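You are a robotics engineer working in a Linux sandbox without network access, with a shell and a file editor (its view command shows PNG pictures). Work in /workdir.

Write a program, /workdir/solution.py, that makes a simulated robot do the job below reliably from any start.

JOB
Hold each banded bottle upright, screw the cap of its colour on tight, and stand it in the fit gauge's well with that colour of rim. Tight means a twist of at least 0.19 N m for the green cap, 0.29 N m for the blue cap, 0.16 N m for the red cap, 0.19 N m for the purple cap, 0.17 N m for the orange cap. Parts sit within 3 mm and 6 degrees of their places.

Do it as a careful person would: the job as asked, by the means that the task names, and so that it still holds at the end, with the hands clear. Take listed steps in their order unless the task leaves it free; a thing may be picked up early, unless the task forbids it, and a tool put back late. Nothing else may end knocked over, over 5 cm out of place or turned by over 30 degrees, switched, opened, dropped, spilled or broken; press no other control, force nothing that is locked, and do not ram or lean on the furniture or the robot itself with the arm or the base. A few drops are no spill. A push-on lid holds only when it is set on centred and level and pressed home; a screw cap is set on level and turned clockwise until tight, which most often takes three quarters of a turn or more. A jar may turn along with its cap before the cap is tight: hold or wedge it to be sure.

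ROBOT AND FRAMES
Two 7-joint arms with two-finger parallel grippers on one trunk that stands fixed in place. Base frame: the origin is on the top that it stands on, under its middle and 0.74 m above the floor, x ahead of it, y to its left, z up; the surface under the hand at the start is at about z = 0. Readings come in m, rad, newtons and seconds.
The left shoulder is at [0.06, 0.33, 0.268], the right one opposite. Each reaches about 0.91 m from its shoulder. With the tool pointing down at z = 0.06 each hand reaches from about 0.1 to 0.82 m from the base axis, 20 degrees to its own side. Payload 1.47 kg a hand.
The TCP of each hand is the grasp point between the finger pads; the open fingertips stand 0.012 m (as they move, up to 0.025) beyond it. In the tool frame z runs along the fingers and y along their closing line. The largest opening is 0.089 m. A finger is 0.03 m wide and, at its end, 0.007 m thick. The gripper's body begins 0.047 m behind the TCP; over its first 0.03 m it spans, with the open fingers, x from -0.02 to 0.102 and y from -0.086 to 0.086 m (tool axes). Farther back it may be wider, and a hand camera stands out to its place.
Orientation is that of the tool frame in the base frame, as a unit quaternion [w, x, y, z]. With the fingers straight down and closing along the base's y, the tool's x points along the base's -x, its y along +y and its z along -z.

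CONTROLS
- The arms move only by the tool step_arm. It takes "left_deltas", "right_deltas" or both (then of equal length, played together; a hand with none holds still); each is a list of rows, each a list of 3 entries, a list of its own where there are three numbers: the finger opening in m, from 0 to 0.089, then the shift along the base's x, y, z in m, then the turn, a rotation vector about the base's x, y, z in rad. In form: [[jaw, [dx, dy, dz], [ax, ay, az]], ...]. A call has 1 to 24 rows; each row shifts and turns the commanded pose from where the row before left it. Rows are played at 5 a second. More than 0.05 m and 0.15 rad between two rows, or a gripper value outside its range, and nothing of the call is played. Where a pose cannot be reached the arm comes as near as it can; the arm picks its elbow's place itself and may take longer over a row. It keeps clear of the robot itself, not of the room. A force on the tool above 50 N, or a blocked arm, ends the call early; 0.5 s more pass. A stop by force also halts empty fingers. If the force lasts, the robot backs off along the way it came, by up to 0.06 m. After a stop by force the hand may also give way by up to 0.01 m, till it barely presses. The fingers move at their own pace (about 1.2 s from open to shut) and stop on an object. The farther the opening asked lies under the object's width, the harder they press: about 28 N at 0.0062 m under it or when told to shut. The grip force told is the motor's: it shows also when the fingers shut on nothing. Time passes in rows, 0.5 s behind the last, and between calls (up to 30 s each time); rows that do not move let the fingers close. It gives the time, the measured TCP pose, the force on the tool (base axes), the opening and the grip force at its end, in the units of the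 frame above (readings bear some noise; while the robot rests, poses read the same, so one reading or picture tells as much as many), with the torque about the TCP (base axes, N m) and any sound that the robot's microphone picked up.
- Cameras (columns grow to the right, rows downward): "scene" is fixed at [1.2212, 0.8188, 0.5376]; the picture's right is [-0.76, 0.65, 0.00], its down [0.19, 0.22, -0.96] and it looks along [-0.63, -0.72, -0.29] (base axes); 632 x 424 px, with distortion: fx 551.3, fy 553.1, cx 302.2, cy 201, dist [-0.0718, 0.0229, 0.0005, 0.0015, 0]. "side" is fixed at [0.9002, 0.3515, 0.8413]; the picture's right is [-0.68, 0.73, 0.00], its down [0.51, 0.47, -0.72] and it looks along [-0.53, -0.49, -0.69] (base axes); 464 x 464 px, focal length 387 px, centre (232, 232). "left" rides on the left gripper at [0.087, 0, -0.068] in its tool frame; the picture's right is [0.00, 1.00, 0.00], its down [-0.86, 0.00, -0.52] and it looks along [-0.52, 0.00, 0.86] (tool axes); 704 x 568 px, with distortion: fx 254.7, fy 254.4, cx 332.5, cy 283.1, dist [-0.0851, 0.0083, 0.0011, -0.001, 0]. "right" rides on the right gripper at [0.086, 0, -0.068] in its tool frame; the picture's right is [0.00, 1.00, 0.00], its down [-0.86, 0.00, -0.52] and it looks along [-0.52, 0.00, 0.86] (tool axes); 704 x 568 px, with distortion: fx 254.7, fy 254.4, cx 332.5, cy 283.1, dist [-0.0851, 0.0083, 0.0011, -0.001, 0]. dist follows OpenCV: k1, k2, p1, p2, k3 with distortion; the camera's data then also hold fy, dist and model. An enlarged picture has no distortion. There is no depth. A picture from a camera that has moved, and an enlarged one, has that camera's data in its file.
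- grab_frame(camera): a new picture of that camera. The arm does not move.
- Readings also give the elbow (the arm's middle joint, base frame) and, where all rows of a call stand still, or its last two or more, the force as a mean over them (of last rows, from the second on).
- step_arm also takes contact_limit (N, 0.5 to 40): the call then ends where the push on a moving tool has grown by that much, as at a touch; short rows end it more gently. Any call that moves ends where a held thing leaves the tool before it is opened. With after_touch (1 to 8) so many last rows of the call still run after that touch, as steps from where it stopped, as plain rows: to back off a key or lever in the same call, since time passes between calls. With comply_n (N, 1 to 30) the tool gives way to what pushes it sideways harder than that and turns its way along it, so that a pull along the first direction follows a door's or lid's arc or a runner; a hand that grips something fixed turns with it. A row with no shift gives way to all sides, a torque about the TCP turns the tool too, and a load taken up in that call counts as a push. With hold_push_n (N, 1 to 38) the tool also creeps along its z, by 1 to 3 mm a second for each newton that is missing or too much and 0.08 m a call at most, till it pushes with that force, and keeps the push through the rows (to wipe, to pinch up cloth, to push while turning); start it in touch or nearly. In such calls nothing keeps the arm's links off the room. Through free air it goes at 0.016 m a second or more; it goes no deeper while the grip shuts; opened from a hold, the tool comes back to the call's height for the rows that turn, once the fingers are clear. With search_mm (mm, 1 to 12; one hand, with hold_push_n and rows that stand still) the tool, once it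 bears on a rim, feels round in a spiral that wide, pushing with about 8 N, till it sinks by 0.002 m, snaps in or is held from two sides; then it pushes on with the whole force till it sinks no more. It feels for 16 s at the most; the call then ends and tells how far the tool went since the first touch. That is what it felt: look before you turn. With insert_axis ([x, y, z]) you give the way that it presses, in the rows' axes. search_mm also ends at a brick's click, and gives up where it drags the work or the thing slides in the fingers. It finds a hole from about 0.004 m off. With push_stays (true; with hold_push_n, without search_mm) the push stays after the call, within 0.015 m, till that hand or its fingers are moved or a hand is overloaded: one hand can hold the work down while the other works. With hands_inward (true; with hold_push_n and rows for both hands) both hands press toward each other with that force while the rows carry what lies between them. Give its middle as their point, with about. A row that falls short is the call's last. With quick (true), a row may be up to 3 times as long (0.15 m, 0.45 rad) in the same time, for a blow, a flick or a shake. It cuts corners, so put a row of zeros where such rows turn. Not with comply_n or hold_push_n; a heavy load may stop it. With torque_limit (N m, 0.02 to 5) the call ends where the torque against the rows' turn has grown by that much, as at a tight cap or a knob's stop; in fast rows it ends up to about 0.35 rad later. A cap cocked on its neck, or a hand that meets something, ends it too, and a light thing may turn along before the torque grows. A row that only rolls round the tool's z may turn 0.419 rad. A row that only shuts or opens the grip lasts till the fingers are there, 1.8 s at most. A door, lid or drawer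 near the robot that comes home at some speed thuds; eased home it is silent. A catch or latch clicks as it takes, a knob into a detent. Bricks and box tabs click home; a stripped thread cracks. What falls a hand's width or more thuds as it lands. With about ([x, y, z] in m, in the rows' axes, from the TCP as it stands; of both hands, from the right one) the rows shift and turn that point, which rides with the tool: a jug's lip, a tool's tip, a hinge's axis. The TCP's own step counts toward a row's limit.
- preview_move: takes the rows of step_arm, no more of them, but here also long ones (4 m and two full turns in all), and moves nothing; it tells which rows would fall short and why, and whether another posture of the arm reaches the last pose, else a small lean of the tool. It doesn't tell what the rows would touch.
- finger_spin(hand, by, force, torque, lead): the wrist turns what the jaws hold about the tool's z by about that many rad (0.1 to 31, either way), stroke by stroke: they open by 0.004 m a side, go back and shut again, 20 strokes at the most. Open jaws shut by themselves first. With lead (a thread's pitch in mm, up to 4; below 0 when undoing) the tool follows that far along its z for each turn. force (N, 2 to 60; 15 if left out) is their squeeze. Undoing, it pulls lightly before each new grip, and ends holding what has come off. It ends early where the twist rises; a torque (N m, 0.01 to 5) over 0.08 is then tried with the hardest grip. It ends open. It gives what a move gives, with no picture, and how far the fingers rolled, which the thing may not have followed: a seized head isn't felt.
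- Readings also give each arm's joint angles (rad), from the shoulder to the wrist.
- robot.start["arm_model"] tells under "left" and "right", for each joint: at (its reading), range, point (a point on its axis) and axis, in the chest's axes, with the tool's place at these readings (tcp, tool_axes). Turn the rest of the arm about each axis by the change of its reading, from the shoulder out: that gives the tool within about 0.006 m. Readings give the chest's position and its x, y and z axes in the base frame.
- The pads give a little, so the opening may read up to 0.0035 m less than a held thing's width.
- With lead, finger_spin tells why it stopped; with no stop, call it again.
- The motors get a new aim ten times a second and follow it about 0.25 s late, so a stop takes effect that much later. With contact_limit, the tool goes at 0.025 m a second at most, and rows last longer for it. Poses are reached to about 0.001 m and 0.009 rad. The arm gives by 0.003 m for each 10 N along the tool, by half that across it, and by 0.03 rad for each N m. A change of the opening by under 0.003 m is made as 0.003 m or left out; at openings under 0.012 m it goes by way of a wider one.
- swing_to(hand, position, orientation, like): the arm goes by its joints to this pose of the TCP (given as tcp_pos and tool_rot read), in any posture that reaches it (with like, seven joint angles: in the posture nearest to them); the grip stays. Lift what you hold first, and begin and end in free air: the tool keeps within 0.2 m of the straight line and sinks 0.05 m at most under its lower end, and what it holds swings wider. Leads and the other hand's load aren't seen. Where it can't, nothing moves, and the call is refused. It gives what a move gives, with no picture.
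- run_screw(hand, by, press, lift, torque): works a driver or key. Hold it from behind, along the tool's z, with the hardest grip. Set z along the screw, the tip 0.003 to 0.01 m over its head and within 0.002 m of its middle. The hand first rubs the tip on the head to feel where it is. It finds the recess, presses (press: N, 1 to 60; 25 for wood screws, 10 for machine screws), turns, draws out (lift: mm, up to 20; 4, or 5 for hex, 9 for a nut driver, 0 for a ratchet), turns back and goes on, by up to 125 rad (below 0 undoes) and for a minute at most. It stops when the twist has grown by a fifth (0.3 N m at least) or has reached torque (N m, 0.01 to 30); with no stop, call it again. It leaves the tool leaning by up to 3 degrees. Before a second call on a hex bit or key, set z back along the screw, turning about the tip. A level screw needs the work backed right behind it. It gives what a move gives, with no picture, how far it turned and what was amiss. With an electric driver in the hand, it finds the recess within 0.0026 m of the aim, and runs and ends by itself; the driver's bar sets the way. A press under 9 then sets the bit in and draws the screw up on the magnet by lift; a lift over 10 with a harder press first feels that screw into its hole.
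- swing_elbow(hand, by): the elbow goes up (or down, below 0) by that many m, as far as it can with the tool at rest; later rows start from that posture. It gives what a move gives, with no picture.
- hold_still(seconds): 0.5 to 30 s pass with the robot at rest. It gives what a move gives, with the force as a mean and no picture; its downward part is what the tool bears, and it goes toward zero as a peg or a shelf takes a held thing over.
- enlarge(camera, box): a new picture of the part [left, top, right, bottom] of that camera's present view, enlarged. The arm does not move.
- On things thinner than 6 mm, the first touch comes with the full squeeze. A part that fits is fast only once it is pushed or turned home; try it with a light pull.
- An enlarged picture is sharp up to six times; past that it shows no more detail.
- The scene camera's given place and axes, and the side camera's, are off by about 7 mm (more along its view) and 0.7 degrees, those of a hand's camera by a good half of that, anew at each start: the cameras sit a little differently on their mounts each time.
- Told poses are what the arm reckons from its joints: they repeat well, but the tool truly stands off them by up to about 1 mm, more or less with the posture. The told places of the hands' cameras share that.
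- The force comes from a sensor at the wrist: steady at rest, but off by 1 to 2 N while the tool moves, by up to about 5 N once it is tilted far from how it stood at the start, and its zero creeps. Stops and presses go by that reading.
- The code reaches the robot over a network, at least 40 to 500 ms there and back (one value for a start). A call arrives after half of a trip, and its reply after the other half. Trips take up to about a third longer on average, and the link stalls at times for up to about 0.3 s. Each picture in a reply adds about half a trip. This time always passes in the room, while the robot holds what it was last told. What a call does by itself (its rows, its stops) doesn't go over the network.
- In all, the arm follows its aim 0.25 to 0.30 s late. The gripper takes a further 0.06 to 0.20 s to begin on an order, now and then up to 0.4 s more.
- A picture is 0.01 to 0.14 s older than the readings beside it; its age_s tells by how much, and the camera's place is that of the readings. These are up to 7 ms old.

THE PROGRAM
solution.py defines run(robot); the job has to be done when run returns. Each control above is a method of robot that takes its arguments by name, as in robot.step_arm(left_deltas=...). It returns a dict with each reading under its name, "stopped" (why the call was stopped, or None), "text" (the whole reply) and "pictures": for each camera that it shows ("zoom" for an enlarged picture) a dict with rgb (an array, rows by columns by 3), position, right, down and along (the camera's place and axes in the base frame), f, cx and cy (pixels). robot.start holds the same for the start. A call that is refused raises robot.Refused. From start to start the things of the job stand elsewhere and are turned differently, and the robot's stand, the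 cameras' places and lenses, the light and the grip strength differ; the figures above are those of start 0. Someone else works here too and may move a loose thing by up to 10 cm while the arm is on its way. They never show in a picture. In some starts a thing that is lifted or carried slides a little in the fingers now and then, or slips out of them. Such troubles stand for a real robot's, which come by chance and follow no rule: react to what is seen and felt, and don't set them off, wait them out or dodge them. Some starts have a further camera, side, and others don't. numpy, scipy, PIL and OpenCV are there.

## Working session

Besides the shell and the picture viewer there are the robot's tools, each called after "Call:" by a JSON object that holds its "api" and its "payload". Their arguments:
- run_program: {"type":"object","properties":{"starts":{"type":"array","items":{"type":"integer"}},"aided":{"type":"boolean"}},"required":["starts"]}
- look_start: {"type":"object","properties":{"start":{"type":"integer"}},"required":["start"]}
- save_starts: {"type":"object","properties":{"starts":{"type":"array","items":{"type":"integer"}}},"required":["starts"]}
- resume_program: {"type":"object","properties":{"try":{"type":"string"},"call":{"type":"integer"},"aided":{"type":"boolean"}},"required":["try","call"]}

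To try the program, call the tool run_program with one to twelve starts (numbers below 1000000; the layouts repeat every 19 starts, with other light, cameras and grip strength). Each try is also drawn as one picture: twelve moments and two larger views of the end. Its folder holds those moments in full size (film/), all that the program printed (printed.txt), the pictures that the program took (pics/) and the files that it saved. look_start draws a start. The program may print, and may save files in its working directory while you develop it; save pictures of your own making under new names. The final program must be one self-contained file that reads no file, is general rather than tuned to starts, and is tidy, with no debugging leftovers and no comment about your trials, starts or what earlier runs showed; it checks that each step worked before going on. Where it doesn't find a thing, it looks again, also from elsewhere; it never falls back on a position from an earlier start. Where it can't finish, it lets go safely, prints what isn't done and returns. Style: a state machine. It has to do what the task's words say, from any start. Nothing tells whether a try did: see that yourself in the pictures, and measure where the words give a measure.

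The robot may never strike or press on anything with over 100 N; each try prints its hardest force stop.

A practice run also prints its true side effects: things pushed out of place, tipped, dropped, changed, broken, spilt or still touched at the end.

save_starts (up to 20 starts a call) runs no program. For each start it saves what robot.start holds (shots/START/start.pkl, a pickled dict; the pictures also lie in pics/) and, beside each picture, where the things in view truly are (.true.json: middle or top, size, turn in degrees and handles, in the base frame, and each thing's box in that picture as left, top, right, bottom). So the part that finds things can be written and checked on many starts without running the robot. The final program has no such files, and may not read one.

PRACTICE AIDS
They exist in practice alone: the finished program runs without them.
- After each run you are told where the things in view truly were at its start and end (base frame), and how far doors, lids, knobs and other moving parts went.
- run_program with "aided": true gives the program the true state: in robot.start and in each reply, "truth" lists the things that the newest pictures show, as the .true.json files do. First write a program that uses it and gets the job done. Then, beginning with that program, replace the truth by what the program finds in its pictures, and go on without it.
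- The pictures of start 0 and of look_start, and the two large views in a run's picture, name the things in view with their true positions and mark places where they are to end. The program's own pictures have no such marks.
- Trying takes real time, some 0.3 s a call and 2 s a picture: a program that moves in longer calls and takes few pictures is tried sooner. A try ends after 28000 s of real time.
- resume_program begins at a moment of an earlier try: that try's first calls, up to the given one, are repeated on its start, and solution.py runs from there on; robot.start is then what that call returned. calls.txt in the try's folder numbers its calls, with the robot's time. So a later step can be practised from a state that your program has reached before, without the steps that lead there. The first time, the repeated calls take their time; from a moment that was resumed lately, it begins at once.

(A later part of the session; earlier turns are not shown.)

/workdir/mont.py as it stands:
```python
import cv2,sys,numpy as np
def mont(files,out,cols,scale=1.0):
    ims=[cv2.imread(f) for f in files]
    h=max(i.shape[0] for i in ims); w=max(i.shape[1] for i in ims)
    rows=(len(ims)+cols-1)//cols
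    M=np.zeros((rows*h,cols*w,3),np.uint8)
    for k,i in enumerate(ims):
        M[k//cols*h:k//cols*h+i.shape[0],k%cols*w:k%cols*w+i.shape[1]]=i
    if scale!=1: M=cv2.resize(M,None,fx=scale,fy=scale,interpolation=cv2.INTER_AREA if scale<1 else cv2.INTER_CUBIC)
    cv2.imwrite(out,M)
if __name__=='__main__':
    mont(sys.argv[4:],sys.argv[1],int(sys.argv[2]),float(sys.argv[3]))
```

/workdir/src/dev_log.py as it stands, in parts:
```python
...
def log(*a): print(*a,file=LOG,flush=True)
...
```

Call:
{"api": "run_program", "payload": {"starts": [39,40,41,42,43,44,45,46,47,49,50,51], "aided": true}}

```text
start 39: the program ran to its end; ended at 892 s after 521 calls; force stops 0; side effects: none; picture: runs/013_start39/film.png
truly, at the start (base frame, m): fit gauge middle [0.349, -0.199, 0.027], turned 120.0 degrees; green banded bottle middle [0.585, -0.278, 0.065], turned 135.0 degrees; blue banded bottle middle [0.706, -0.381, 0.073], turned -64.0 degrees; red banded bottle middle [0.664, -0.245, 0.075], turned 49.0 degrees; purple banded bottle middle [0.538, -0.384, 0.083], turned -75.0 degrees; orange banded bottle middle [0.642, -0.474, 0.085], turned 146.0 degrees; green cap middle [0.156, 0.064, 0.013], turned 55.0 degrees; blue cap middle [0.14, 0.163, 0.013], turned 55.0 degrees; red cap middle [0.255, 0.082, 0.013], turned 55.0 degrees; purple cap middle [0.197, 0.122, 0.013], turned 55.0 degrees; orange cap middle [0.099, 0.104, 0.013], turned 55.0 degrees; bottle tray middle [0.612, -0.371, 0.006], turned 135.0 degrees; cap tray middle [0.177, 0.093, 0.006], turned 145.0 degrees
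truly, at the end (base frame, m): fit gauge middle [0.349, -0.199, 0.027], turned 120.0 degrees; green banded bottle middle [0.427, -0.257, 0.075], turned 134.0 degrees; blue banded bottle middle [0.382, -0.18, 0.083], turned -15.0 degrees; red banded bottle middle [0.338, -0.102, 0.089], turned 72.0 degrees; purple banded bottle middle [0.338, -0.256, 0.093], turned -67.0 degrees; orange banded bottle middle [0.294, -0.178, 0.095], turned -176.0 degrees; green cap middle [0.427, -0.257, 0.13], turned 14.0 degrees; blue cap middle [0.382, -0.18, 0.146], turned 97.0 degrees; red cap middle [0.338, -0.102, 0.158], turned 126.0 degrees; purple cap middle [0.338, -0.256, 0.166], turned 32.0 degrees; orange cap middle [0.294, -0.178, 0.17], turned 70.0 degrees; cap tray middle [0.177, 0.093, 0.006], turned 145.0 degrees; bottle tray middle [0.612, -0.371, 0.006], turned 135.0 degrees
green: tightened to 0.30 N m and standing in its well
blue: tightened to 0.41 N m and standing in its well
red: tightened to 0.28 N m and standing in its well
purple: tightened to 0.30 N m and standing in its well
orange: tightened to 0.28 N m and standing in its well

start 40: the program ran to its end; ended at 991 s after 512 calls; force stops 0; side effects: none; picture: runs/013_start40/film.png
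truly, at the start (base frame, m): fit gauge middle [0.38, -0.167, 0.027], turned 147.0 degrees; green banded bottle middle [0.585, -0.278, 0.065], turned 135.0 degrees; blue banded bottle middle [0.551, -0.393, 0.073], turned -59.0 degrees; red banded bottle middle [0.705, -0.41, 0.079], turned 1.0 degrees; purple banded bottle middle [0.451, -0.417, 0.079], turned -89.0 degrees; orange banded bottle middle [0.633, -0.472, 0.085], turned -3.0 degrees; green cap middle [0.171, 0.05, 0.013], turned 57.0 degrees; blue cap middle [0.151, 0.148, 0.013], turned 57.0 degrees; red cap middle [0.269, 0.072, 0.013], turned 57.0 degrees; purple cap middle [0.21, 0.11, 0.013], turned 57.0 degrees; orange cap middle [0.113, 0.087, 0.013], turned 57.0 degrees; bottle tray middle [0.612, -0.371, 0.006], turned 135.0 degrees; cap tray middle [0.191, 0.08, 0.006], turned 147.0 degrees
truly, at the end (base frame, m): fit gauge middle [0.38, -0.167, 0.027], turned 147.0 degrees; green banded bottle middle [0.474, -0.182, 0.075], turned 143.0 degrees; blue banded bottle middle [0.402, -0.134, 0.083], turned -14.0 degrees; red banded bottle middle [0.327, -0.088, 0.089], turned 44.0 degrees; purple banded bottle middle [0.397, -0.221, 0.093], turned -68.0 degrees; orange banded bottle middle [0.324, -0.173, 0.095], turned 34.0 degrees; green cap middle [0.474, -0.182, 0.13], turned 27.0 degrees; blue cap middle [0.402, -0.134, 0.146], turned 93.0 degrees; red cap middle [0.327, -0.088, 0.158], turned 120.0 degrees; purple cap middle [0.397, -0.221, 0.166], turned 117.0 degrees; orange cap middle [0.324, -0.173, 0.17], turned 71.0 degrees; cap tray middle [0.191, 0.08, 0.006], turned 147.0 degrees; bottle tray middle [0.612, -0.371, 0.006], turned 135.0 degrees
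green: tightened to 0.30 N m and standing in its well
blue: tightened to 0.41 N m and standing in its well
red: tightened to 0.28 N m and standing in its well
purple: tightened to 0.32 N m and standing in its well
orange: tightened to 0.27 N m and standing in its well

start 41: the program ran to its end; ended at 319 s after 244 calls; force stops 0; side effects: none; picture: runs/013_start41/film.png
truly, at the start (base frame, m): fit gauge middle [0.363, -0.114, 0.027], turned 87.0 degrees; green banded bottle middle [0.545, -0.245, 0.065], turned 136.0 degrees; blue banded bottle middle [0.465, -0.433, 0.069], turned 131.0 degrees; red banded bottle middle [0.573, -0.387, 0.079], turned 167.0 degrees; purple banded bottle middle [0.494, -0.311, 0.083], turned 126.0 degrees; orange banded bottle middle [0.536, -0.479, 0.081], turned -165.0 degrees; green cap middle [0.128, 0.07, 0.013], turned 38.0 degrees; blue cap middle [0.141, 0.169, 0.013], turned 38.0 degrees; red cap middle [0.227, 0.059, 0.013], turned 38.0 degrees; purple cap middle [0.184, 0.114, 0.013], turned 38.0 degrees; orange cap middle [0.085, 0.125, 0.013], turned 38.0 degrees; bottle tray middle [0.574, -0.338, 0.006], turned 136.0 degrees; cap tray middle [0.156, 0.092, 0.006], turned 128.0 degrees
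truly, at the end (base frame, m): fit gauge middle [0.282, -0.174, 0.027], turned 85.0 degrees; green banded bottle middle [0.545, -0.245, 0.065], turned 136.0 degrees; blue banded bottle middle [0.4, -0.116, 0.069], turned 167.0 degrees; red banded bottle middle [0.573, -0.387, 0.079], turned 167.0 degrees; purple banded bottle middle [0.494, -0.311, 0.083], turned 126.0 degrees; orange banded bottle middle [0.536, -0.479, 0.081], turned -165.0 degrees; green cap middle [0.128, 0.07, 0.013], turned 38.0 degrees; blue cap middle [0.4, -0.116, 0.132], turned 57.0 degrees; red cap middle [0.227, 0.059, 0.013], turned 38.0 degrees; purple cap middle [0.184, 0.114, 0.013], turned 38.0 degrees; orange cap middle [0.085, 0.125, 0.013], turned 38.0 degrees; cap tray middle [0.156, 0.092, 0.006], turned 128.0 degrees; bottle tray middle [0.574, -0.338, 0.006], turned 136.0 degrees
   at call 130
STOW (blue): the bottle did not touch the well's floor
   at call 143
STOW (blue): the bottle did not touch the well's floor
   at call 155
STOW (blue): the bottle did not touch the well's floor
   at call 166
STOW (blue): the bottle did not touch the well's floor
   at call 179
STOW (blue): the bottle did not touch the well's floor
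   at call 191
STOW (blue): the bottle did not touch the well's floor
   at call 202
STOW (blue): the bottle did not touch the well's floor
   at call 213
STOW (blue): the bottle did not touch the well's floor
   at call 225
STOW (blue): the bottle did not touch the well's floor
   at call 236
STOW (blue): the bottle did not touch the well's floor
NOT DONE: the green bottle is not capped
NOT DONE: the blue bottle is not in its well
NOT DONE: the red bottle is not capped
NOT DONE: the purple bottle is not capped
NOT DONE: the orange bottle is not capped

start 42: the program ran to its end; ended at 854 s after 548 calls; force stops 0; side effects: none; picture: runs/013_start42/film.png
truly, at the start (base frame, m): fit gauge middle [0.425, -0.237, 0.027], turned 15.0 degrees; green banded bottle middle [0.652, -0.334, 0.065], turned 137.0 degrees; blue banded bottle middle [0.776, -0.45, 0.073], turned 137.0 degrees; red banded bottle middle [0.72, -0.376, 0.079], turned -95.0 degrees; purple banded bottle middle [0.539, -0.507, 0.079], turned 22.0 degrees; orange banded bottle middle [0.713, -0.537, 0.085], turned -116.0 degrees; green cap middle [0.209, -0.005, 0.013], turned 38.0 degrees; blue cap middle [0.223, 0.094, 0.013], turned 38.0 degrees; red cap middle [0.309, -0.016, 0.013], turned 38.0 degrees; purple cap middle [0.266, 0.039, 0.013], turned 38.0 degrees; orange cap middle [0.166, 0.05, 0.013], turned 38.0 degrees; cap tray middle [0.238, 0.017, 0.006], turned 128.0 degrees
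truly, at the end (base frame, m): fit gauge middle [0.425, -0.237, 0.027], turned 15.0 degrees; green banded bottle middle [0.351, -0.297, 0.075], turned 165.0 degrees; blue banded bottle middle [0.437, -0.274, 0.083], turned 88.0 degrees; red banded bottle middle [0.521, -0.251, 0.089], turned -87.0 degrees; purple banded bottle middle [0.372, -0.211, 0.093], turned 56.0 degrees; orange banded bottle middle [0.459, -0.19, 0.095], turned -84.0 degrees; green cap middle [0.351, -0.297, 0.13], turned 31.0 degrees; blue cap middle [0.437, -0.274, 0.146], turned -13.0 degrees; red cap middle [0.521, -0.251, 0.158], turned 63.0 degrees; purple cap middle [0.372, -0.211, 0.166], turned 37.0 degrees; orange cap middle [0.459, -0.19, 0.17], turned 59.0 degrees; cap tray middle [0.238, 0.017, 0.006], turned 128.0 degrees; bottle tray middle [0.682, -0.426, 0.006], turned 137.0 degrees
   at call 367
TAKE_CAP (orange): the jaws did not find the cap (gap 0.0000)
green: tightened to 0.29 N m and standing in its well
blue: tightened to 0.43 N m and standing in its well
red: tightened to 0.28 N m and standing in its well
purple: tightened to 0.32 N m and standing in its well
orange: tightened to 0.26 N m and standing in its well

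start 43: the program ran to its end; ended at 325 s after 244 calls; force stops 0; side effects: none; picture: runs/013_start43/film.png
truly, at the start (base frame, m): fit gauge middle [0.444, -0.235, 0.027], turned -120.0 degrees; green banded bottle middle [0.673, -0.325, 0.065], turned 128.0 degrees; blue banded bottle middle [0.791, -0.458, 0.073], turned 1.0 degrees; red banded bottle middle [0.725, -0.393, 0.079], turned 128.0 degrees; purple banded bottle middle [0.528, -0.486, 0.079], turned -89.0 degrees; orange banded bottle middle [0.661, -0.434, 0.085], turned -59.0 degrees; green cap middle [0.246, -0.022, 0.013], turned 53.0 degrees; blue cap middle [0.232, 0.078, 0.013], turned 53.0 degrees; red cap middle [0.345, -0.006, 0.013], turned 53.0 degrees; purple cap middle [0.289, 0.036, 0.013], turned 53.0 degrees; orange cap middle [0.19, 0.02, 0.013], turned 53.0 degrees; bottle tray middle [0.688, -0.421, 0.006], turned 128.0 degrees; cap tray middle [0.267, 0.007, 0.006], turned 143.0 degrees
truly, at the end (base frame, m): fit gauge middle [0.356, -0.245, 0.027], turned -120.0 degrees; green banded bottle middle [0.673, -0.325, 0.065], turned 128.0 degrees; blue banded bottle middle [0.791, -0.458, 0.073], turned 1.0 degrees; red banded bottle middle [0.725, -0.393, 0.079], turned 128.0 degrees; purple banded bottle middle [0.5, -0.217, 0.079], turned -66.0 degrees; orange banded bottle middle [0.661, -0.434, 0.085], turned -59.0 degrees; green cap middle [0.246, -0.022, 0.013], turned 53.0 degrees; blue cap middle [0.232, 0.078, 0.013], turned 53.0 degrees; red cap middle [0.345, -0.006, 0.013], turned 53.0 degrees; purple cap middle [0.5, -0.217, 0.152], turned 33.0 degrees; orange cap middle [0.19, 0.02, 0.013], turned 53.0 degrees; cap tray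 middle [0.267, 0.007, 0.006], turned 143.0 degrees; bottle tray middle [0.688, -0.421, 0.006], turned 128.0 degrees
   at call 134
STOW (purple): the bottle did not touch the well's floor
   at call 145
STOW (purple): the bottle did not touch the well's floor
   at call 156
STOW (purple): the bottle did not touch the well's floor
   at call 167
STOW (purple): the bottle did not touch the well's floor
   at call 179
STOW (purple): the bottle did not touch the well's floor
   at call 191
STOW (purple): the bottle did not touch the well's floor
   at call 202
STOW (purple): the bottle did not touch the well's floor
   at call 214
STOW (purple): the bottle did not touch the well's floor
   at call 225
STOW (purple): the bottle did not touch the well's floor
   at call 236
STOW (purple): the bottle did not touch the well's floor
NOT DONE: the green bottle is not capped
NOT DONE: the blue bottle is not capped
NOT DONE: the red bottle is not capped
NOT DONE: the purple bottle is not in its well
NOT DONE: the orange bottle is not capped

start 44: the program ran to its end; ended at 924 s after 560 calls; force stops 0; side effects: none; picture: runs/013_start44/film.png
truly, at the start (base frame, m): fit gauge middle [0.369, -0.105, 0.027], turned 39.0 degrees; green banded bottle middle [0.585, -0.278, 0.065], turned 135.0 degrees; blue banded bottle middle [0.687, -0.402, 0.073], turned 36.0 degrees; red banded bottle middle [0.726, -0.313, 0.075], turned 45.0 degrees; purple banded bottle middle [0.575, -0.404, 0.083], turned -149.0 degrees; orange banded bottle middle [0.478, -0.437, 0.081], turned 26.0 degrees; green cap middle [0.167, 0.064, 0.013], turned 38.0 degrees; blue cap middle [0.182, 0.163, 0.013], turned 38.0 degrees; red cap middle [0.267, 0.052, 0.013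], turned 38.0 degrees; purple cap middle [0.224, 0.108, 0.013], turned 38.0 degrees; orange cap middle [0.125, 0.119, 0.013], turned 38.0 degrees; bottle tray middle [0.612, -0.371, 0.006], turned 135.0 degrees; cap tray middle [0.196, 0.086, 0.006], turned 128.0 degrees
truly, at the end (base frame, m): fit gauge middle [0.369, -0.105, 0.027], turned 39.0 degrees; green banded bottle middle [0.325, -0.19, 0.075], turned -178.0 degrees; blue banded bottle middle [0.393, -0.134, 0.083], turned -58.0 degrees; red banded bottle middle [0.46, -0.079, 0.089], turned 68.0 degrees; purple banded bottle middle [0.31, -0.102, 0.093], turned -110.0 degrees; orange banded bottle middle [0.379, -0.048, 0.095], turned 74.0 degrees; green cap middle [0.325, -0.19, 0.13], turned 88.0 degrees; blue cap middle [0.393, -0.134, 0.146], turned 75.0 degrees; red cap middle [0.46, -0.079, 0.158], turned 74.0 degrees; purple cap middle [0.31, -0.102, 0.166], turned 62.0 degrees; orange cap middle [0.379, -0.048, 0.17], turned 63.0 degrees; cap tray middle [0.196, 0.086, 0.006], turned 128.0 degrees
   at call 382
TAKE_CAP (blue): the jaws did not find the cap (gap 0.0000)
green: tightened to 0.30 N m and standing in its well
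blue: tightened to 0.41 N m and standing in its well
red: tightened to 0.27 N m and standing in its well
purple: tightened to 0.29 N m and standing in its well
orange: tightened to 0.27 N m and standing in its well

start 45: the program ran to its end; ended at 796 s after 512 calls; force stops 0; side effects: none; picture: runs/013_start45/film.png
truly, at the start (base frame, m): fit gauge middle [0.301, -0.109, 0.027], turned 11.0 degrees; green banded bottle middle [0.521, -0.192, 0.065], turned 134.0 degrees; blue banded bottle middle [0.516, -0.466, 0.069], turned 43.0 degrees; red banded bottle middle [0.491, -0.279, 0.079], turned 129.0 degrees; purple banded bottle middle [0.39, -0.342, 0.079], turned -18.0 degrees; orange banded bottle middle [0.594, -0.379, 0.085], turned 139.0 degrees; green cap middle [0.105, 0.097, 0.013], turned 57.0 degrees; blue cap middle [0.084, 0.195, 0.013], turned 57.0 degrees; red cap middle [0.202, 0.12, 0.013], turned 57.0 degrees; purple cap middle [0.143, 0.157, 0.013], turned 57.0 degrees; orange cap middle [0.046, 0.134, 0.013], turned 57.0 degrees; bottle tray middle [0.546, -0.286, 0.006], turned 134.0 degrees
truly, at the end (base frame, m): fit gauge middle [0.301, -0.109, 0.027], turned 11.0 degrees; green banded bottle middle [0.22, -0.163, 0.075], turned 157.0 degrees; blue banded bottle middle [0.308, -0.147, 0.083], turned 44.0 degrees; red banded bottle middle [0.394, -0.13, 0.089], turned 142.0 degrees; purple banded bottle middle [0.251, -0.082, 0.093], turned 28.0 degrees; orange banded bottle middle [0.338, -0.065, 0.095], turned 177.0 degrees; green cap middle [0.22, -0.163, 0.13], turned 177.0 degrees; blue cap middle [0.308, -0.147, 0.146], turned 76.0 degrees; red cap middle [0.394, -0.13, 0.158],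 turned 111.0 degrees; purple cap middle [0.251, -0.082, 0.166], turned 68.0 degrees; orange cap middle [0.338, -0.065, 0.17], turned 74.0 degrees; cap tray middle [0.124, 0.127, 0.006], turned 147.0 degrees; bottle tray middle [0.546, -0.286, 0.006], turned 134.0 degrees
green: tightened to 0.30 N m and standing in its well
blue: tightened to 0.43 N m and standing in its well
red: tightened to 0.27 N m and standing in its well
purple: tightened to 0.29 N m and standing in its well
orange: tightened to 0.26 N m and standing in its well

start 46: the program ran to its end; ended at 911 s after 555 calls; force stops 0; side effects: none; picture: runs/013_start46/film.png
truly, at the start (base frame, m): fit gauge middle [0.391, -0.178, 0.027], turned 73.0 degrees; green banded bottle middle [0.585, -0.278, 0.065], turned 135.0 degrees; blue banded bottle middle [0.65, -0.315, 0.073], turned -132.0 degrees; red banded bottle middle [0.494, -0.449, 0.075], turned 35.0 degrees; purple banded bottle middle [0.568, -0.533, 0.079], turned 95.0 degrees; orange banded bottle middle [0.566, -0.364, 0.085], turned 118.0 degrees; green cap middle [0.201, 0.044, 0.013], turned 35.0 degrees; blue cap middle [0.22, 0.142, 0.013], turned 35.0 degrees; red cap middle [0.3, 0.027, 0.013], turned 35.0 degrees; purple cap middle [0.26, 0.085, 0.013], turned 35.0 degrees; orange cap middle [0.161, 0.101, 0.013], turned 35.0 degrees; cap tray middle [0.23, 0.064, 0.006], turned 125.0 degrees; bottle tray middle [0.612, -0.371, 0.006], turned 135.0 degrees
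truly, at the end (base frame, m): fit gauge middle [0.391, -0.178, 0.027], turned 73.0 degrees; green banded bottle middle [0.403, -0.273, 0.075], turned 176.0 degrees; blue banded bottle middle [0.429, -0.188, 0.083], turned -135.0 degrees; red banded bottle middle [0.455, -0.104, 0.089], turned 73.0 degrees; purple banded bottle middle [0.343, -0.208, 0.093], turned 129.0 degrees; orange banded bottle middle [0.37, -0.125, 0.095], turned 150.0 degrees; green cap middle [0.403, -0.273, 0.13], turned 44.0 degrees; blue cap middle [0.429, -0.188, 0.146], turned 39.0 degrees; red cap middle [0.455, -0.104, 0.158], turned 14.0 degrees; purple cap middle [0.343, -0.208, 0.166], turned 32.0 degrees; orange cap middle [0.37, -0.125, 0.17], turned 61.0 degrees; cap tray middle [0.23, 0.064, 0.006], turned 125.0 degrees; bottle tray middle [0.612, -0.371, 0.006], turned 135.0 degrees
   at call 83
TAKE_CAP (red): the hand met something over the cap
green: tightened to 0.28 N m and standing in its well
blue: tightened to 0.42 N m and standing in its well
red: tightened to 0.27 N m and standing in its well
purple: tightened to 0.29 N m and standing in its well
orange: tightened to 0.29 N m and standing in its well

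start 47: the program ran to its end; ended at 509 s after 335 calls; force stops 0; side effects: none; picture: runs/013_start47/film.png
truly, at the start (base frame, m): fit gauge middle [0.272, -0.12, 0.027], turned 57.0 degrees; green banded bottle middle [0.479, -0.172, 0.065], turned 135.0 degrees; blue banded bottle middle [0.379, -0.347, 0.069], turned 100.0 degrees; red banded bottle middle [0.612, -0.196, 0.075], turned -54.0 degrees; purple banded bottle middle [0.43, -0.239, 0.083], turned 65.0 degrees; orange banded bottle middle [0.575, -0.326, 0.085], turned 99.0 degrees; green cap middle [0.113, 0.106, 0.013], turned 50.0 degrees; blue cap middle [0.106, 0.206, 0.013], turned 50.0 degrees; red cap middle [0.213, 0.115, 0.013], turned 50.0 degrees; purple cap middle [0.16, 0.161, 0.013], turned 50.0 degrees; orange cap middle [0.06, 0.151, 0.013], turned 50.0 degrees; bottle tray middle [0.506, -0.265, 0.006], turned 135.0 degrees; cap tray middle [0.136, 0.133, 0.006], turned 140.0 degrees
truly, at the end (base frame, m): fit gauge middle [0.272, -0.12, 0.027], turned 57.0 degrees; green banded bottle middle [0.479, -0.172, 0.065], turned 135.0 degrees; blue banded bottle middle [0.331, 0.089, 0.069], turned 162.0 degrees; red banded bottle middle [0.612, -0.196, 0.075], turned -54.0 degrees; purple banded bottle middle [0.43, -0.239, 0.083], turned 65.0 degrees; orange banded bottle middle [0.575, -0.326, 0.085], turned 99.0 degrees; green cap middle [0.113, 0.106, 0.013], turned 50.0 degrees; blue cap middle [0.106, 0.206, 0.013], turned 50.0 degrees; red cap middle [0.213, 0.115, 0.013], turned 50.0 degrees; purple cap middle [0.16, 0.161, 0.013], turned 50.0 degrees; orange cap middle [0.06, 0.151, 0.013], turned 50.0 degrees; cap tray middle [0.136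, 0.133, 0.006], turned 140.0 degrees; centring finger middle [0.016, 0.143, -0.306], turned 135.0 degrees; centring finger middle [0.055, 0.104, -0.306], turned 135.0 degrees; centring finger middle [0.093, 0.065, -0.306], turned 135.0 degrees; bottle tray middle [0.506, -0.265, 0.006], turned 135.0 degrees
   at call 83
TAKE_CAP (blue): the jaws did not find the cap (gap 0.0000)
   at call 109
TAKE_CAP (blue): the jaws did not find the cap (gap 0.0000)
   at call 138
TAKE_CAP (blue): the jaws did not find the cap (gap 0.0000)
   at call 164
TAKE_CAP (blue): the jaws did not find the cap (gap 0.0000)
   at call 196
TAKE_CAP (blue): the jaws did not find the cap (gap 0.0000)
   at call 223
TAKE_CAP (blue): the jaws did not find the cap (gap 0.0000)
   at call 249
TAKE_CAP (blue): the jaws did not find the cap (gap 0.0000)
   at call 276
TAKE_CAP (blue): the jaws did not find the cap (gap 0.0000)
   at call 302
TAKE_CAP (blue): the jaws did not find the cap (gap 0.0000)
   at call 328
TAKE_CAP (blue): the jaws did not find the cap (gap 0.0000)
NOT DONE: the green bottle is not capped
NOT DONE: the blue bottle is not capped
NOT DONE: the red bottle is not capped
NOT DONE: the purple bottle is not capped
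NOT DONE: the orange bottle is not capped

start 49: the program ran to its end; ended at 816 s after 538 calls; force stops 0; side effects: none; picture: runs/013_start49/film.png
truly, at the start (base frame, m): fit gauge middle [0.415, -0.276, 0.027], turned -154.0 degrees; green banded bottle middle [0.631, -0.358, 0.065], turned 142.0 degrees; blue banded bottle middle [0.722, -0.537, 0.073], turned 50.0 degrees; red banded bottle middle [0.783, -0.463, 0.079], turned -151.0 degrees; purple banded bottle middle [0.588, -0.465, 0.083], turned -96.0 degrees; orange banded bottle middle [0.636, -0.577, 0.081], turned -118.0 degrees; green cap middle [0.26, -0.008, 0.013], turned 44.0 degrees; blue cap middle [0.263, 0.093, 0.013], turned 44.0 degrees; red cap middle [0.36, -0.008, 0.013], turned 44.0 degrees; purple cap middle [0.311, 0.042, 0.013], turned 44.0 degrees; orange cap middle [0.211, 0.043, 0.013], turned 44.0 degrees; cap tray middle [0.285, 0.017, 0.006], turned 134.0 degrees
truly, at the end (base frame, m): fit gauge middle [0.415, -0.276, 0.027], turned -154.0 degrees; green banded bottle middle [0.479, -0.202, 0.075], turned -175.0 degrees; blue banded bottle middle [0.398, -0.241, 0.083], turned 12.0 degrees; red banded bottle middle [0.469, -0.068, 0.075], turned -110.0 degrees; purple banded bottle middle [0.472, -0.29, 0.093], turned -84.0 degrees; orange banded bottle middle [0.394, -0.328, 0.095], turned -105.0 degrees; green cap middle [0.479, -0.202, 0.13], turned 41.0 degrees; blue cap middle [0.398, -0.241, 0.146], turned 2.0 degrees; red cap middle [0.469, -0.068, 0.144], turned 16.0 degrees; purple cap middle [0.472, -0.29, 0.166], turned 122.0 degrees; orange cap middle [0.394, -0.328, 0.17], turned 44.0 degrees; cap tray middle [0.285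, 0.017, 0.006], turned 134.0 degrees
   at call 503
STOW (red): no room for the hand at [ 0.32 -0.28  0.18]
   at call 506
STOW (red): no room for the hand at [ 0.32 -0.28  0.18]
   at call 509
STOW (red): no room for the hand at [ 0.32 -0.28  0.18]
   at call 512
STOW (red): no room for the hand at [ 0.32 -0.28  0.18]
   at call 515
STOW (red): no room for the hand at [ 0.32 -0.28  0.18]
   at call 518
STOW (red): no room for the hand at [ 0.32 -0.28  0.18]
   at call 521
STOW (red): no room for the hand at [ 0.32 -0.28  0.18]
   at call 524
STOW (red): no room for the hand at [ 0.32 -0.28  0.18]
   at call 527
STOW (red): no room for the hand at [ 0.32 -0.28  0.18]
   at call 530
STOW (red): no room for the hand at [ 0.32 -0.28  0.18]
green: tightened to 0.30 N m and standing in its well
blue: tightened to 0.42 N m and standing in its well
NOT DONE: the red bottle is not in its well
purple: tightened to 0.29 N m and standing in its well
orange: tightened to 0.26 N m and standing in its well

start 50: the program ran to its end; ended at 852 s after 520 calls; force stops 0; side effects: none; picture: runs/013_start50/film.png
truly, at the start (base frame, m): fit gauge middle [0.475, -0.357, 0.027], turned -23.0 degrees; green banded bottle middle [0.726, -0.419, 0.065], turned 135.0 degrees; blue banded bottle middle [0.81, -0.593, 0.073], turned -133.0 degrees; red banded bottle middle [0.803, -0.48, 0.079], turned -58.0 degrees; purple banded bottle middle [0.691, -0.511, 0.083], turned 135.0 degrees; orange banded bottle middle [0.65, -0.599, 0.081], turned -76.0 degrees; green cap middle [0.263, -0.08, 0.013], turned 21.0 degrees; blue cap middle [0.305, 0.012, 0.013], turned 21.0 degrees; red cap middle [0.355, -0.119, 0.013], turned 21.0 degrees; purple cap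 middle [0.33, -0.053, 0.013], turned 21.0 degrees; orange cap middle [0.237, -0.014, 0.013], turned 21.0 degrees; cap tray middle [0.296, -0.067, 0.006], turned 111.0 degrees
truly, at the end (base frame, m): fit gauge middle [0.475, -0.357, 0.027], turned -23.0 degrees; green banded bottle middle [0.379, -0.358, 0.075], turned 128.0 degrees; blue banded bottle middle [0.46, -0.391, 0.083], turned -149.0 degrees; red banded bottle middle [0.541, -0.427, 0.089], turned -99.0 degrees; purple banded bottle middle [0.449, -0.304, 0.093], turned 147.0 degrees; orange banded bottle middle [0.53, -0.341, 0.095], turned -63.0 degrees; green cap middle [0.379, -0.358, 0.13], turned -36.0 degrees; blue cap middle [0.46, -0.391, 0.146], turned 10.0 degrees; red cap middle [0.541, -0.427, 0.158], turned -5.0 degrees; purple cap middle [0.449, -0.304, 0.166], turned 20.0 degrees; orange cap middle [0.53, -0.341, 0.17], turned 26.0 degrees; cap tray middle [0.296, -0.067, 0.006], turned 111.0 degrees; bottle tray middle [0.753, -0.513, 0.006], turned 135.0 degrees
green: tightened to 0.32 N m and standing in its well
blue: tightened to 0.45 N m and standing in its well
red: tightened to 0.27 N m and standing in its well
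purple: tightened to 0.30 N m and standing in its well
orange: tightened to 0.27 N m and standing in its well

start 51: the program ran to its end; ended at 898 s after 522 calls; force stops 0; side effects: none; picture: runs/013_start51/film.png
truly, at the start (base frame, m): fit gauge middle [0.507, -0.315, 0.027], turned -145.0 degrees; green banded bottle middle [0.729, -0.415, 0.065], turned 140.0 degrees; blue banded bottle middle [0.687, -0.645, 0.069], turned 124.0 degrees; red banded bottle middle [0.874, -0.526, 0.079], turned 22.0 degrees; purple banded bottle middle [0.702, -0.508, 0.083], turned 140.0 degrees; orange banded bottle middle [0.626, -0.585, 0.081], turned 40.0 degrees; green cap middle [0.291, -0.087, 0.013], turned 45.0 degrees; blue cap middle [0.292, 0.013, 0.013], turned 45.0 degrees; red cap middle [0.391, -0.086, 0.013], turned 45.0 degrees; purple cap middle [0.342, -0.036, 0.013], turned 45.0 degrees; orange cap middle [0.241, -0.038, 0.013], turned 45.0 degrees; cap tray middle [0.316, -0.062, 0.006], turned 135.0 degrees
truly, at the end (base frame, m): fit gauge middle [0.507, -0.315, 0.027], turned -145.0 degrees; green banded bottle middle [0.556, -0.232, 0.075], turned -163.0 degrees; blue banded bottle middle [0.486, -0.283, 0.083], turned 101.0 degrees; red banded bottle middle [0.412, -0.337, 0.089], turned 27.0 degrees; purple banded bottle middle [0.567, -0.321, 0.093], turned 150.0 degrees; orange banded bottle middle [0.495, -0.372, 0.095], turned 53.0 degrees; green cap middle [0.556, -0.232, 0.13], turned 125.0 degrees; blue cap middle [0.486, -0.283, 0.146], turned 20.0 degrees; red cap middle [0.412, -0.337, 0.158], turned 149.0 degrees; purple cap middle [0.567, -0.321, 0.166], turned 25.0 degrees; orange cap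 middle [0.495, -0.372, 0.17], turned 111.0 degrees; cap tray middle [0.316, -0.062, 0.006], turned 135.0 degrees; bottle tray middle [0.764, -0.505, 0.006], turned 140.0 degrees
green: tightened to 0.32 N m and standing in its well
blue: tightened to 0.43 N m and standing in its well
red: tightened to 0.26 N m and standing in its well
purple: tightened to 0.29 N m and standing in its well
orange: tightened to 0.29 N m and standing in its well
```

```bash
cd /workdir && cat > lg.sh <<'E'
#!/bin/bash
# lg.sh dir first last : compact log between call numbers
awk -v a=$2 -v b=$3 '{ if ($1 ~ /^[0-9]+$/) n=$1; if (n>=a && n<=b) print }' runs/$1/log.txt | sed "s/stopped in row/STOP/; s/(right hand): //; s/the force on the tool changed.*/touch/; s/  */ /g; s/'//g" | cut -c1-${4:-170}
E
chmod +x lg.sh; ./lg.sh 013_start41 118 134; ./lg.sh 013_start43 125 137; echo; ./lg.sh 013_start47 72 87; grep "stand \[" runs/013_start47/log.txt | cut -c1-900; echo; ./lg.sh 013_start46 77 125; for s in 42 44; do grep -A2 TROUBLE runs/013_start$s/log.txt | cut -c1-150; done
python3 - <<'E'
import glob,json
for s in(41,43):
    for f in sorted(glob.glob(f'/workdir/runs/013_start{s}/pics/*'))[:400]:
        if f.endswith('right.png'): print(f[-13:-10],end=' ')
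    print()
E
```

```text
 118 [194] step_ r [0.3382 0.087 0.1499] [0.2 0. 0.6] Tz 0.36 gap 0.0411 j7 -0.22 
 119 [195] step_ r [0.3381 0.0871 0.1499] [0.3 0.2 0.3] Tz 0.44 gap 0.0411 j7 -0.17 
 120 [196] step_ r [0.3381 0.0871 0.1499] [0.2 0. 0.4] Tz 0.44 gap 0.0411 j7 -0.17 
 121 [198] step_ l [0.3449 0.0945 0.0665] [-0.1 0.4 -0.6] Tz 0.09 gap 0.0855 j7 -2.52 
 122 [199] step_ l [0.4083 0.1574 0.0713] [-0.1 0.2 -0.8] Tz 0.06 gap 0.0855 j7 -2.46 
== stow blue
 123 [200] step_ r [0.3381 0.0868 0.1698] [0. 0.1 0. ] Tz 0.0 gap 0.0411 j7 -0.16 
 124 [201] step_ r [0.3381 0.0871 0.2286] [ 0.2 0.1 -0.1] Tz 0.0 gap 0.0411 j7 -0.16 
 125 [202] swing r [ 0.4005 -0.1177 0.2288] [0.1 0.3 0. ] Tz 0.0 gap 0.0411 j7 0.00 
 126 [203] step_ r [ 0.3992 -0.1143 0.2284] [0.1 0.1 0.1] Tz -0.01 gap 0.0411 j7 0.01 
 127 pic right
 128 [204] step_ r [ 0.3976 -0.1158 0.2142] [ 0.4 0.5 -0.2] Tz 0.01 gap 0.0411 j7 0.00 
 129 [204] step_ r [ 0.3986 -0.1153 0.2143] [ 0.2 0.2 -0.1] Tz -0.01 gap 0.0411 j7 0.01 
 130 [210] step_ r [ 0.3989 -0.1154 0.1563] [0. 0.3 0.1] Tz 0.01 gap 0.0411 j7 0.01 {contact_limit: 5} 
!! TROUBLE the bottle did not touch the wells floor
 131 pic scene
 132 pic right
 133 pic left
!! {name: blue cap, centre: [0.4, -0.115, 0.139], size: [0.042, 0.042, 0.018], yaw: 56.0, tilt: 0, foot_top_z: [0.129, 0.148]}
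!! {name: blue banded bottle, centre: [0.4, -0.115, 0.075], size: [0.05, 0.05, 0.138], yaw: 167.0, tilt: 0, foot_top_z: [0.006, 0.144]}
== recover blue
== stow blue
 134 [211] step_ r [ 0.3987 -0.1151 0.1766] [ 0.3 0.5 -0.2] Tz 0.01 gap 0.0411 j7 0.01 
 125 [204] step_ l [ 0.4592 -0.0126 0.0661] [0.8 1.5 1.3] Tz 0.04 gap 0.0861 j7 -2.23 
 126 [205] step_ l [0.5111 0.0608 0.0715] [0.7 1.4 1.5] Tz 0.03 gap 0.0861 j7 -2.17 
== stow purple
 127 [207] step_ r [ 0.4538 -0.0211 0.1897] [-0.2 0.1 -0.1] Tz 0.01 gap 0.0412 j7 -0.15 
 128 [208] step_ r [ 0.4534 -0.0218 0.2486] [ 0.1 -0.3 -0.7] Tz 0.01 gap 0.0412 j7 -0.16 
 129 [209] swing r [ 0.4986 -0.2163 0.2497] [ 0. -0.3 -0.6] Tz 0.01 gap 0.0412 j7 0.01 
 130 [210] step_ r [ 0.4996 -0.2153 0.2488] [-0.2 0.1 -0.3] Tz 0.0 gap 0.0412 j7 0.01 
 131 pic right
 132 [211] step_ r [ 0.4993 -0.2154 0.234 ] [ 0.4 0. -0.3] Tz 0.01 gap 0.0412 j7 0.00 
 133 [212] step_ r [ 0.4993 -0.2192 0.2345] [ 0.1 -0.1 -0.4] Tz 0.01 gap 0.0412 j7 0.00 
 134 [218] step_ r [ 0.4999 -0.2189 0.1769] [ 0. 0.2 -0.1] Tz 0.01 gap 0.0412 j7 -0.00 {contact_limit: 5} 
!! TROUBLE the bottle did not touch the wells floor
 135 pic scene
 136 pic right
 137 pic left
!! {name: purple cap, centre: [0.5, -0.219, 0.159], size: [0.042, 0.042, 0.018], yaw: 33.0, tilt: 0, foot_top_z: [0.15, 0.168]}
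!! {name: purple banded bottle, centre: [0.5, -0.219, 0.086], size: [0.056, 0.056, 0.158], yaw: -66.0, tilt: 0, foot_top_z: [0.007, 0.165]}
== recover purple
== stow purple

 72 [124] step_ r [0.3306 0.0876 0.1783] [-0.1 -0.4 0.3] Tz 0.0 gap 0.054 j7 1.78 
 73 [128] step_ r [0.3308 0.0872 0.1444] [-0.1 0. 0.2] Tz 0.0 gap 0.054 j7 1.78 {contact_limit: 4} 
 74 [129] step_ r [0.3307 0.0868 0.1451] [-0.5 -0.6 0.7] Tz 0.01 gap 0.054 j7 1.78 
 75 [130] step_ r [0.3312 0.0873 0.1456] [0.4 0.2 2.7] Tz 0.0 gap 0.0348 j7 1.78 
 76 [132] step_ r [0.3308 0.0868 0.1448] [ 0. -0.4 0.2] Tz -0.01 gap 0.054 j7 1.78 
 77 [133] step_ r [0.3307 0.087 0.1804] [ 0. -0.1 -0.2] Tz 0.0 gap 0.054 j7 1.78 
 belief [0.3312 0.0875 0.138 ] truth [0.331, 0.089, 0.069]
== find_cap blue
 78 [134] swing r [0.1054 0.2057 0.1808] [ 0.3 -0.4 -0.1] Tz 0.0 gap 0.054 j7 1.57 
 79 [136] step_ r [0.1065 0.205 0.0906] [-0.1 -0.5 0.3] Tz 0.0 gap 0.054 j7 1.58 
 80 pic right
 belief [0.106 0.2056 0.004 ] truth [0.106, 0.206, 0.013]
== take_cap blue
 81 [137] step_ r [0.1061 0.2057 0.0565] [ 0.1 -0.3 0. ] Tz -0.01 gap 0.054 j7 1.59 
 82 [140] step_ r [0.106 0.2058 0.0496] [0.1 0. 0. ] Tz 0.0 gap 0.054 j7 1.59 {contact_limit: 4} 
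 83 [142] step_ r [0.1061 0.2057 0.0495] [0.1 0. 0.1] Tz 0.0 gap 0.0 j7 1.59 
!! TROUBLE the jaws did not find the cap (gap 0.0000)
 84 pic scene
 85 pic right
 86 pic left
!! {name: blue cap, centre: [0.106, 0.206, 0.013], size: [0.042, 0.042, 0.018], yaw: 50.0, tilt: 0, foot_top_z: [0.004, 0.022]}
!! {name: blue banded bottle, centre: [0.331, 0.089, 0.069], size: [0.05, 0.05, 0.138], yaw: 162.0, tilt: 0, foot_top_z: [0.0, 0.138]}
== recover blue
 87 [144] step_ r [0.106 0.2057 0.0494] [0.1 0. 0.3] Tz 0.0 gap 0.0536 j7 1.59 
   stand [0.33  0.088 0.   ] -2.356194490192345 [-0.0009 -0.0016 -0.003   0.0006 -0.0055 -0.0008] {'green': array([ 0.478, -0.172,  0.002]), 'blue': array([ 0.378, -0.348,  0.002]), 'red': array([ 0.61 , -0.196,  0.002]), 'purple': array([ 0.43 , -0.24 ,  0.002]), 'orange': array([ 0.574, -0.328,  0.002])} {'green': array([0.1128, 0.1053, 0.004 ]), 'blue': array([0.1061, 0.2053, 0.004 ]), 'red': array([0.2124, 0.1147, 0.004 ]), 'purple': array([0.1594, 0.1599, 0.004 ]), 'orange': array([0.0598, 0.1507, 0.004 ])} {'green': array([ 0.2542, -0.2144,  0.014 ]), 'blue': array([ 0.3027, -0.141 ,  0.014 ]), 'red': array([ 0.3511, -0.0675,  0.014 ]), 'purple': array([ 0.215 , -0.1358,  0.014 ]), 'orange': array([ 0.2635, -0.0624,  0.014 ])}

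 77 [137] step_ r [0.4134 0.024 0.1567] [0.1 0.1 0.2] Tz -0.01 gap 0.0543 j7 1.57 
 78 [138] step_ r [0.4138 0.024 0.1913] [0.1 0. 0.1] Tz -0.01 gap 0.0543 j7 1.57 
 belief [0.4136 0.0238 0.15 ] truth [0.413, 0.023, 0.075]
== find_cap red
 79 [143] swing r [0.301 0.0285 0.1912] [ 0.2 -0.1 0.7] Tz -0.01 gap 0.0543 j7 -1.32 
 80 [144] step_ r [0.3009 0.0288 0.0912] [0.1 0. 0.8] Tz -0.02 gap 0.0543 j7 -1.29 
 81 pic right
 belief [0.2806 0.0274 0.004 ] truth [0.262, 0.026, 0.013]
== take_cap red
 82 [146] step_ r [0.28 0.0272 0.0555] [ 0.6 -0.3 0.3] Tz -0.02 gap 0.0543 j7 -1.23 
 83 [148] step_ r [0.2807 0.0281 0.0448] [0.1 0. 1.4] Tz -0.01 gap 0.0543 j7 -1.22 {contact_limit: 4} STOP 7 touch
!! TROUBLE the hand met something over the cap
 84 pic scene
 85 pic right
 86 pic left
!! {name: red cap, centre: [0.248, 0.025, 0.013], size: [0.042, 0.042, 0.018], yaw: 35.0, tilt: 0, foot_top_z: [0.004, 0.022]}
!! {name: red banded bottle, centre: [0.413, 0.023, 0.075], size: [0.053, 0.053, 0.15], yaw: 95.0, tilt: 0, foot_top_z: [0.0, 0.15]}
== recover red
 87 [150] step_ r [0.2801 0.0269 0.045 ] [ 0.4 -0.2 0.8] Tz -0.01 gap 0.0543 j7 -1.22 
 88 [151] step_ r [0.2802 0.0268 0.0948] [ 0.2 -0.3 0.2] Tz -0.02 gap 0.0543 j7 -1.26 
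== feel_neck red
 89 [152] step_ r [0.2802 0.0272 0.1903] [0.2 0. 0.1] Tz -0.01 gap 0.0543 j7 -1.29 
 90 [155] swing r [0.4143 0.024 0.1898] [-0.1 -0.3 0.3] Tz -0.01 gap 0.0543 j7 0.02 
 91 [156] step_ r [0.414 0.0241 0.1897] [ 0. -0.2 0.3] Tz -0.01 gap 0.0543 j7 0.01 
 92 [159] step_ r [0.4138 0.0239 0.1563] [ 0.2 -0.2 0.4] Tz -0.01 gap 0.0543 j7 -0.01 {contact_limit: 4} 
 93 [160] step_ r [0.4137 0.0241 0.1581] [0.1 0. 0.5] Tz -0.01 gap 0.0543 j7 0.01 
 94 [161] step_ r [0.4138 0.0241 0.1561] [ 0. -0.1 0.4] Tz -0.01 gap 0.0543 j7 0.00 
 95 [162] step_ r [0.414 0.0241 0.1566] [ 0.4 -0.9 0.8] Tz 0.03 gap 0.0343 j7 -0.00 
 96 [164] step_ r [0.414 0.0241 0.1565] [ 0.1 -0.1 0.5] Tz -0.01 gap 0.0543 j7 -0.00 
 97 [165] step_ r [0.4141 0.0242 0.1895] [ 0.3 -0.2 0.2] Tz -0.01 gap 0.0543 j7 -0.00 
 98 [168] swing r [0.4144 0.0237 0.1898] [ 0.1 -0.1 0.2] Tz -0.01 gap 0.0543 j7 1.56 
 99 [169] step_ r [0.4141 0.0238 0.1899] [ 0.2 -0.1 0.6] Tz -0.02 gap 0.0543 j7 1.56 
 100 [172] step_ r [0.4139 0.0238 0.1562] [ 0.1 -0.2 0.4] Tz -0.01 gap 0.0543 j7 1.56 {contact_limit: 4} 
 101 [173] step_ r [0.414 0.0239 0.157 ] [ 0.1 -0.3 0.4] Tz -0.01 gap 0.0543 j7 1.56 
 102 [175] step_ r [0.4144 0.0236 0.1571] [ 0.4 -0.4 0.7] Tz -0.01 gap 0.0343 j7 1.57 
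 103 [176] step_ r [0.4144 0.0236 0.157 ] [ 0.1 -0.2 0.4] Tz -0.02 gap 0.0543 j7 1.57 
 104 [177] step_ r [0.4146 0.0239 0.1918] [0.1 0. 0.4] Tz -0.01 gap 0.0543 j7 1.57 
 belief [0.4143 0.0237 0.15 ] truth [0.413, 0.023, 0.075]
== find_cap red
 105 [181] swing r [0.2806 0.0274 0.1919] [ 0.4 -0.2 0.3] Tz -0.02 gap 0.0543 j7 -1.06 
 106 [183] step_ r [0.2808 0.0276 0.0912] [ 0.3 -0.1 0.6] Tz -0.01 gap 0.0543 j7 -1.04 
 107 pic right
 belief [0.2486 0.0257 0.004 ] truth [0.247, 0.025, 0.013]
== take_cap red
 108 [184] step_ r [0.2483 0.0254 0.0561] [ 0.1 -0.4 0.6] Tz 0.0 gap 0.0543 j7 -0.95 
 109 [187] step_ r [0.2486 0.0258 0.0306] [ 0.1 -0.2 0.5] Tz -0.01 gap 0.0543 j7 -0.93 {contact_limit: 4} 
 110 [189] step_ r [0.2485 0.0254 0.0304] [ 0. -0.3 0.8] Tz -0.01 gap 0.0411 j7 -0.93 
== set_cap red
 111 [190] step_ r [0.2485 0.0254 0.0506] [-0.1 -0.1 0.7] Tz -0.02 gap 0.0411 j7 -0.94 
 112 [192] step_ r [0.2479 0.0254 0.2163] [ 0.5 -0.3 0.4] Tz -0.01 gap 0.0411 j7 -1.01 
 113 [195] swing r [0.4145 0.0234 0.2166] [ 0. -0.1 0.2] Tz -0.01 gap 0.0411 j7 -2.74 
 114 [196] step_ r [0.4147 0.0244 0.1964] [ 0.1 -0.2 0.4] Tz -0.01 gap 0.0411 j7 -2.75 
 115 [197] step_ r [0.4139 0.0233 0.1867] [ 0.1 -0.2 0.5] Tz -0.01 gap 0.0411 j7 -2.75 
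 116 [199] step_ r [0.4144 0.0236 0.1664] [0.9 0.1 0.5] Tz -0.01 gap 0.0411 j7 -2.75 {contact_limit: 4} STOP 11 touch
 117 [201] step_ r [0.4139 0.023 0.1664] [ 0.4 -0.3 0.3] Tz 0.0 gap 0.0543 j7 -2.75 
== screw red
 118 [202] step_ r [0.4138 0.0231 0.1664] [ 0.1 -0.3 0.3] Tz -0.01 gap 0.0513 j7 -2.75 
 119 [203] step_ r [0.4149 0.0241 0.162 ] [-0.1 -0.2 0.4] Tz 0.0 gap 0.0513 j7 -2.75 
 120 [204] step_ r [0.4148 0.0241 0.1621] [ 0.2 -0.3 0.6] Tz -0.01 gap 0.0513 j7 -2.75 
 121 [205] step_ r [0.4133 0.0236 0.1621] [ 0. -0.1 0.3] Tz -0.01 gap 0.0513 j7 -2.74 
 122 [206] step_ r [0.4147 0.024 0.1622] [ 0.2 -0.3 0.6] Tz 0.0 gap 0.0513 j7 -2.73 
 123 [208] step_ r [0.4147 0.0241 0.1623] [ 0. -0.1 0.7] Tz -0.02 gap 0.0411 j7 -2.73 
 124 [216] step_ r [0.4137 0.024 0.16 ] [-1.6 0.5 2.9] Tz 0.02 gap 0.0411 j7 0.78 {hold_push_n: 4, torque_limit: 0.07} 
 125 [220] step_ r [0.4146 0.0244 0.159 ] [-1.3 0.7 3.6] Tz 0.02 gap 0.0411 j7 2.69 {hold_push_n: 4, torque_limit: 0.07} 
!! TROUBLE the jaws did not find the cap (gap 0.0000)
  368 pic scene
  369 pic right
!! TROUBLE the jaws did not find the cap (gap 0.0000)
  383 pic scene
  384 pic right
000 011 016 022 027 031 034 038 041 045 050 060 101 153 159 165 173 179 185 191 196 202 209 215 221 227 232 238 243 249 255 261 266 
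000 012 017 023 028 032 035 039 043 046 051 063 104 157 163 169 174 180 185 191 196 202 208 214 220 226 231 237 243 249 254 260 265 
```

```bash
cd /workdir && ls runs/013_start47/pics | grep png | sed -n 14,24p | tr '\n' ' '; python3 mont.py v/m.png 3 0.8 runs/013_start41/pics/153_right.png runs/013_start41/pics/159_right.png runs/013_start43/pics/157_right.png runs/013_start43/pics/163_right.png $(ls runs/013_start47/pics/*scene.png | sed -n 2p) $(ls runs/013_start47/pics/*left.png | sed -n 3p)
```

```text
049_right.png 059_right.png 077_left.png 100_right.png 105_scene.png 106_right.png 107_left.png 130_right.png 135_scene.png 136_right.png 137_left.png 
```

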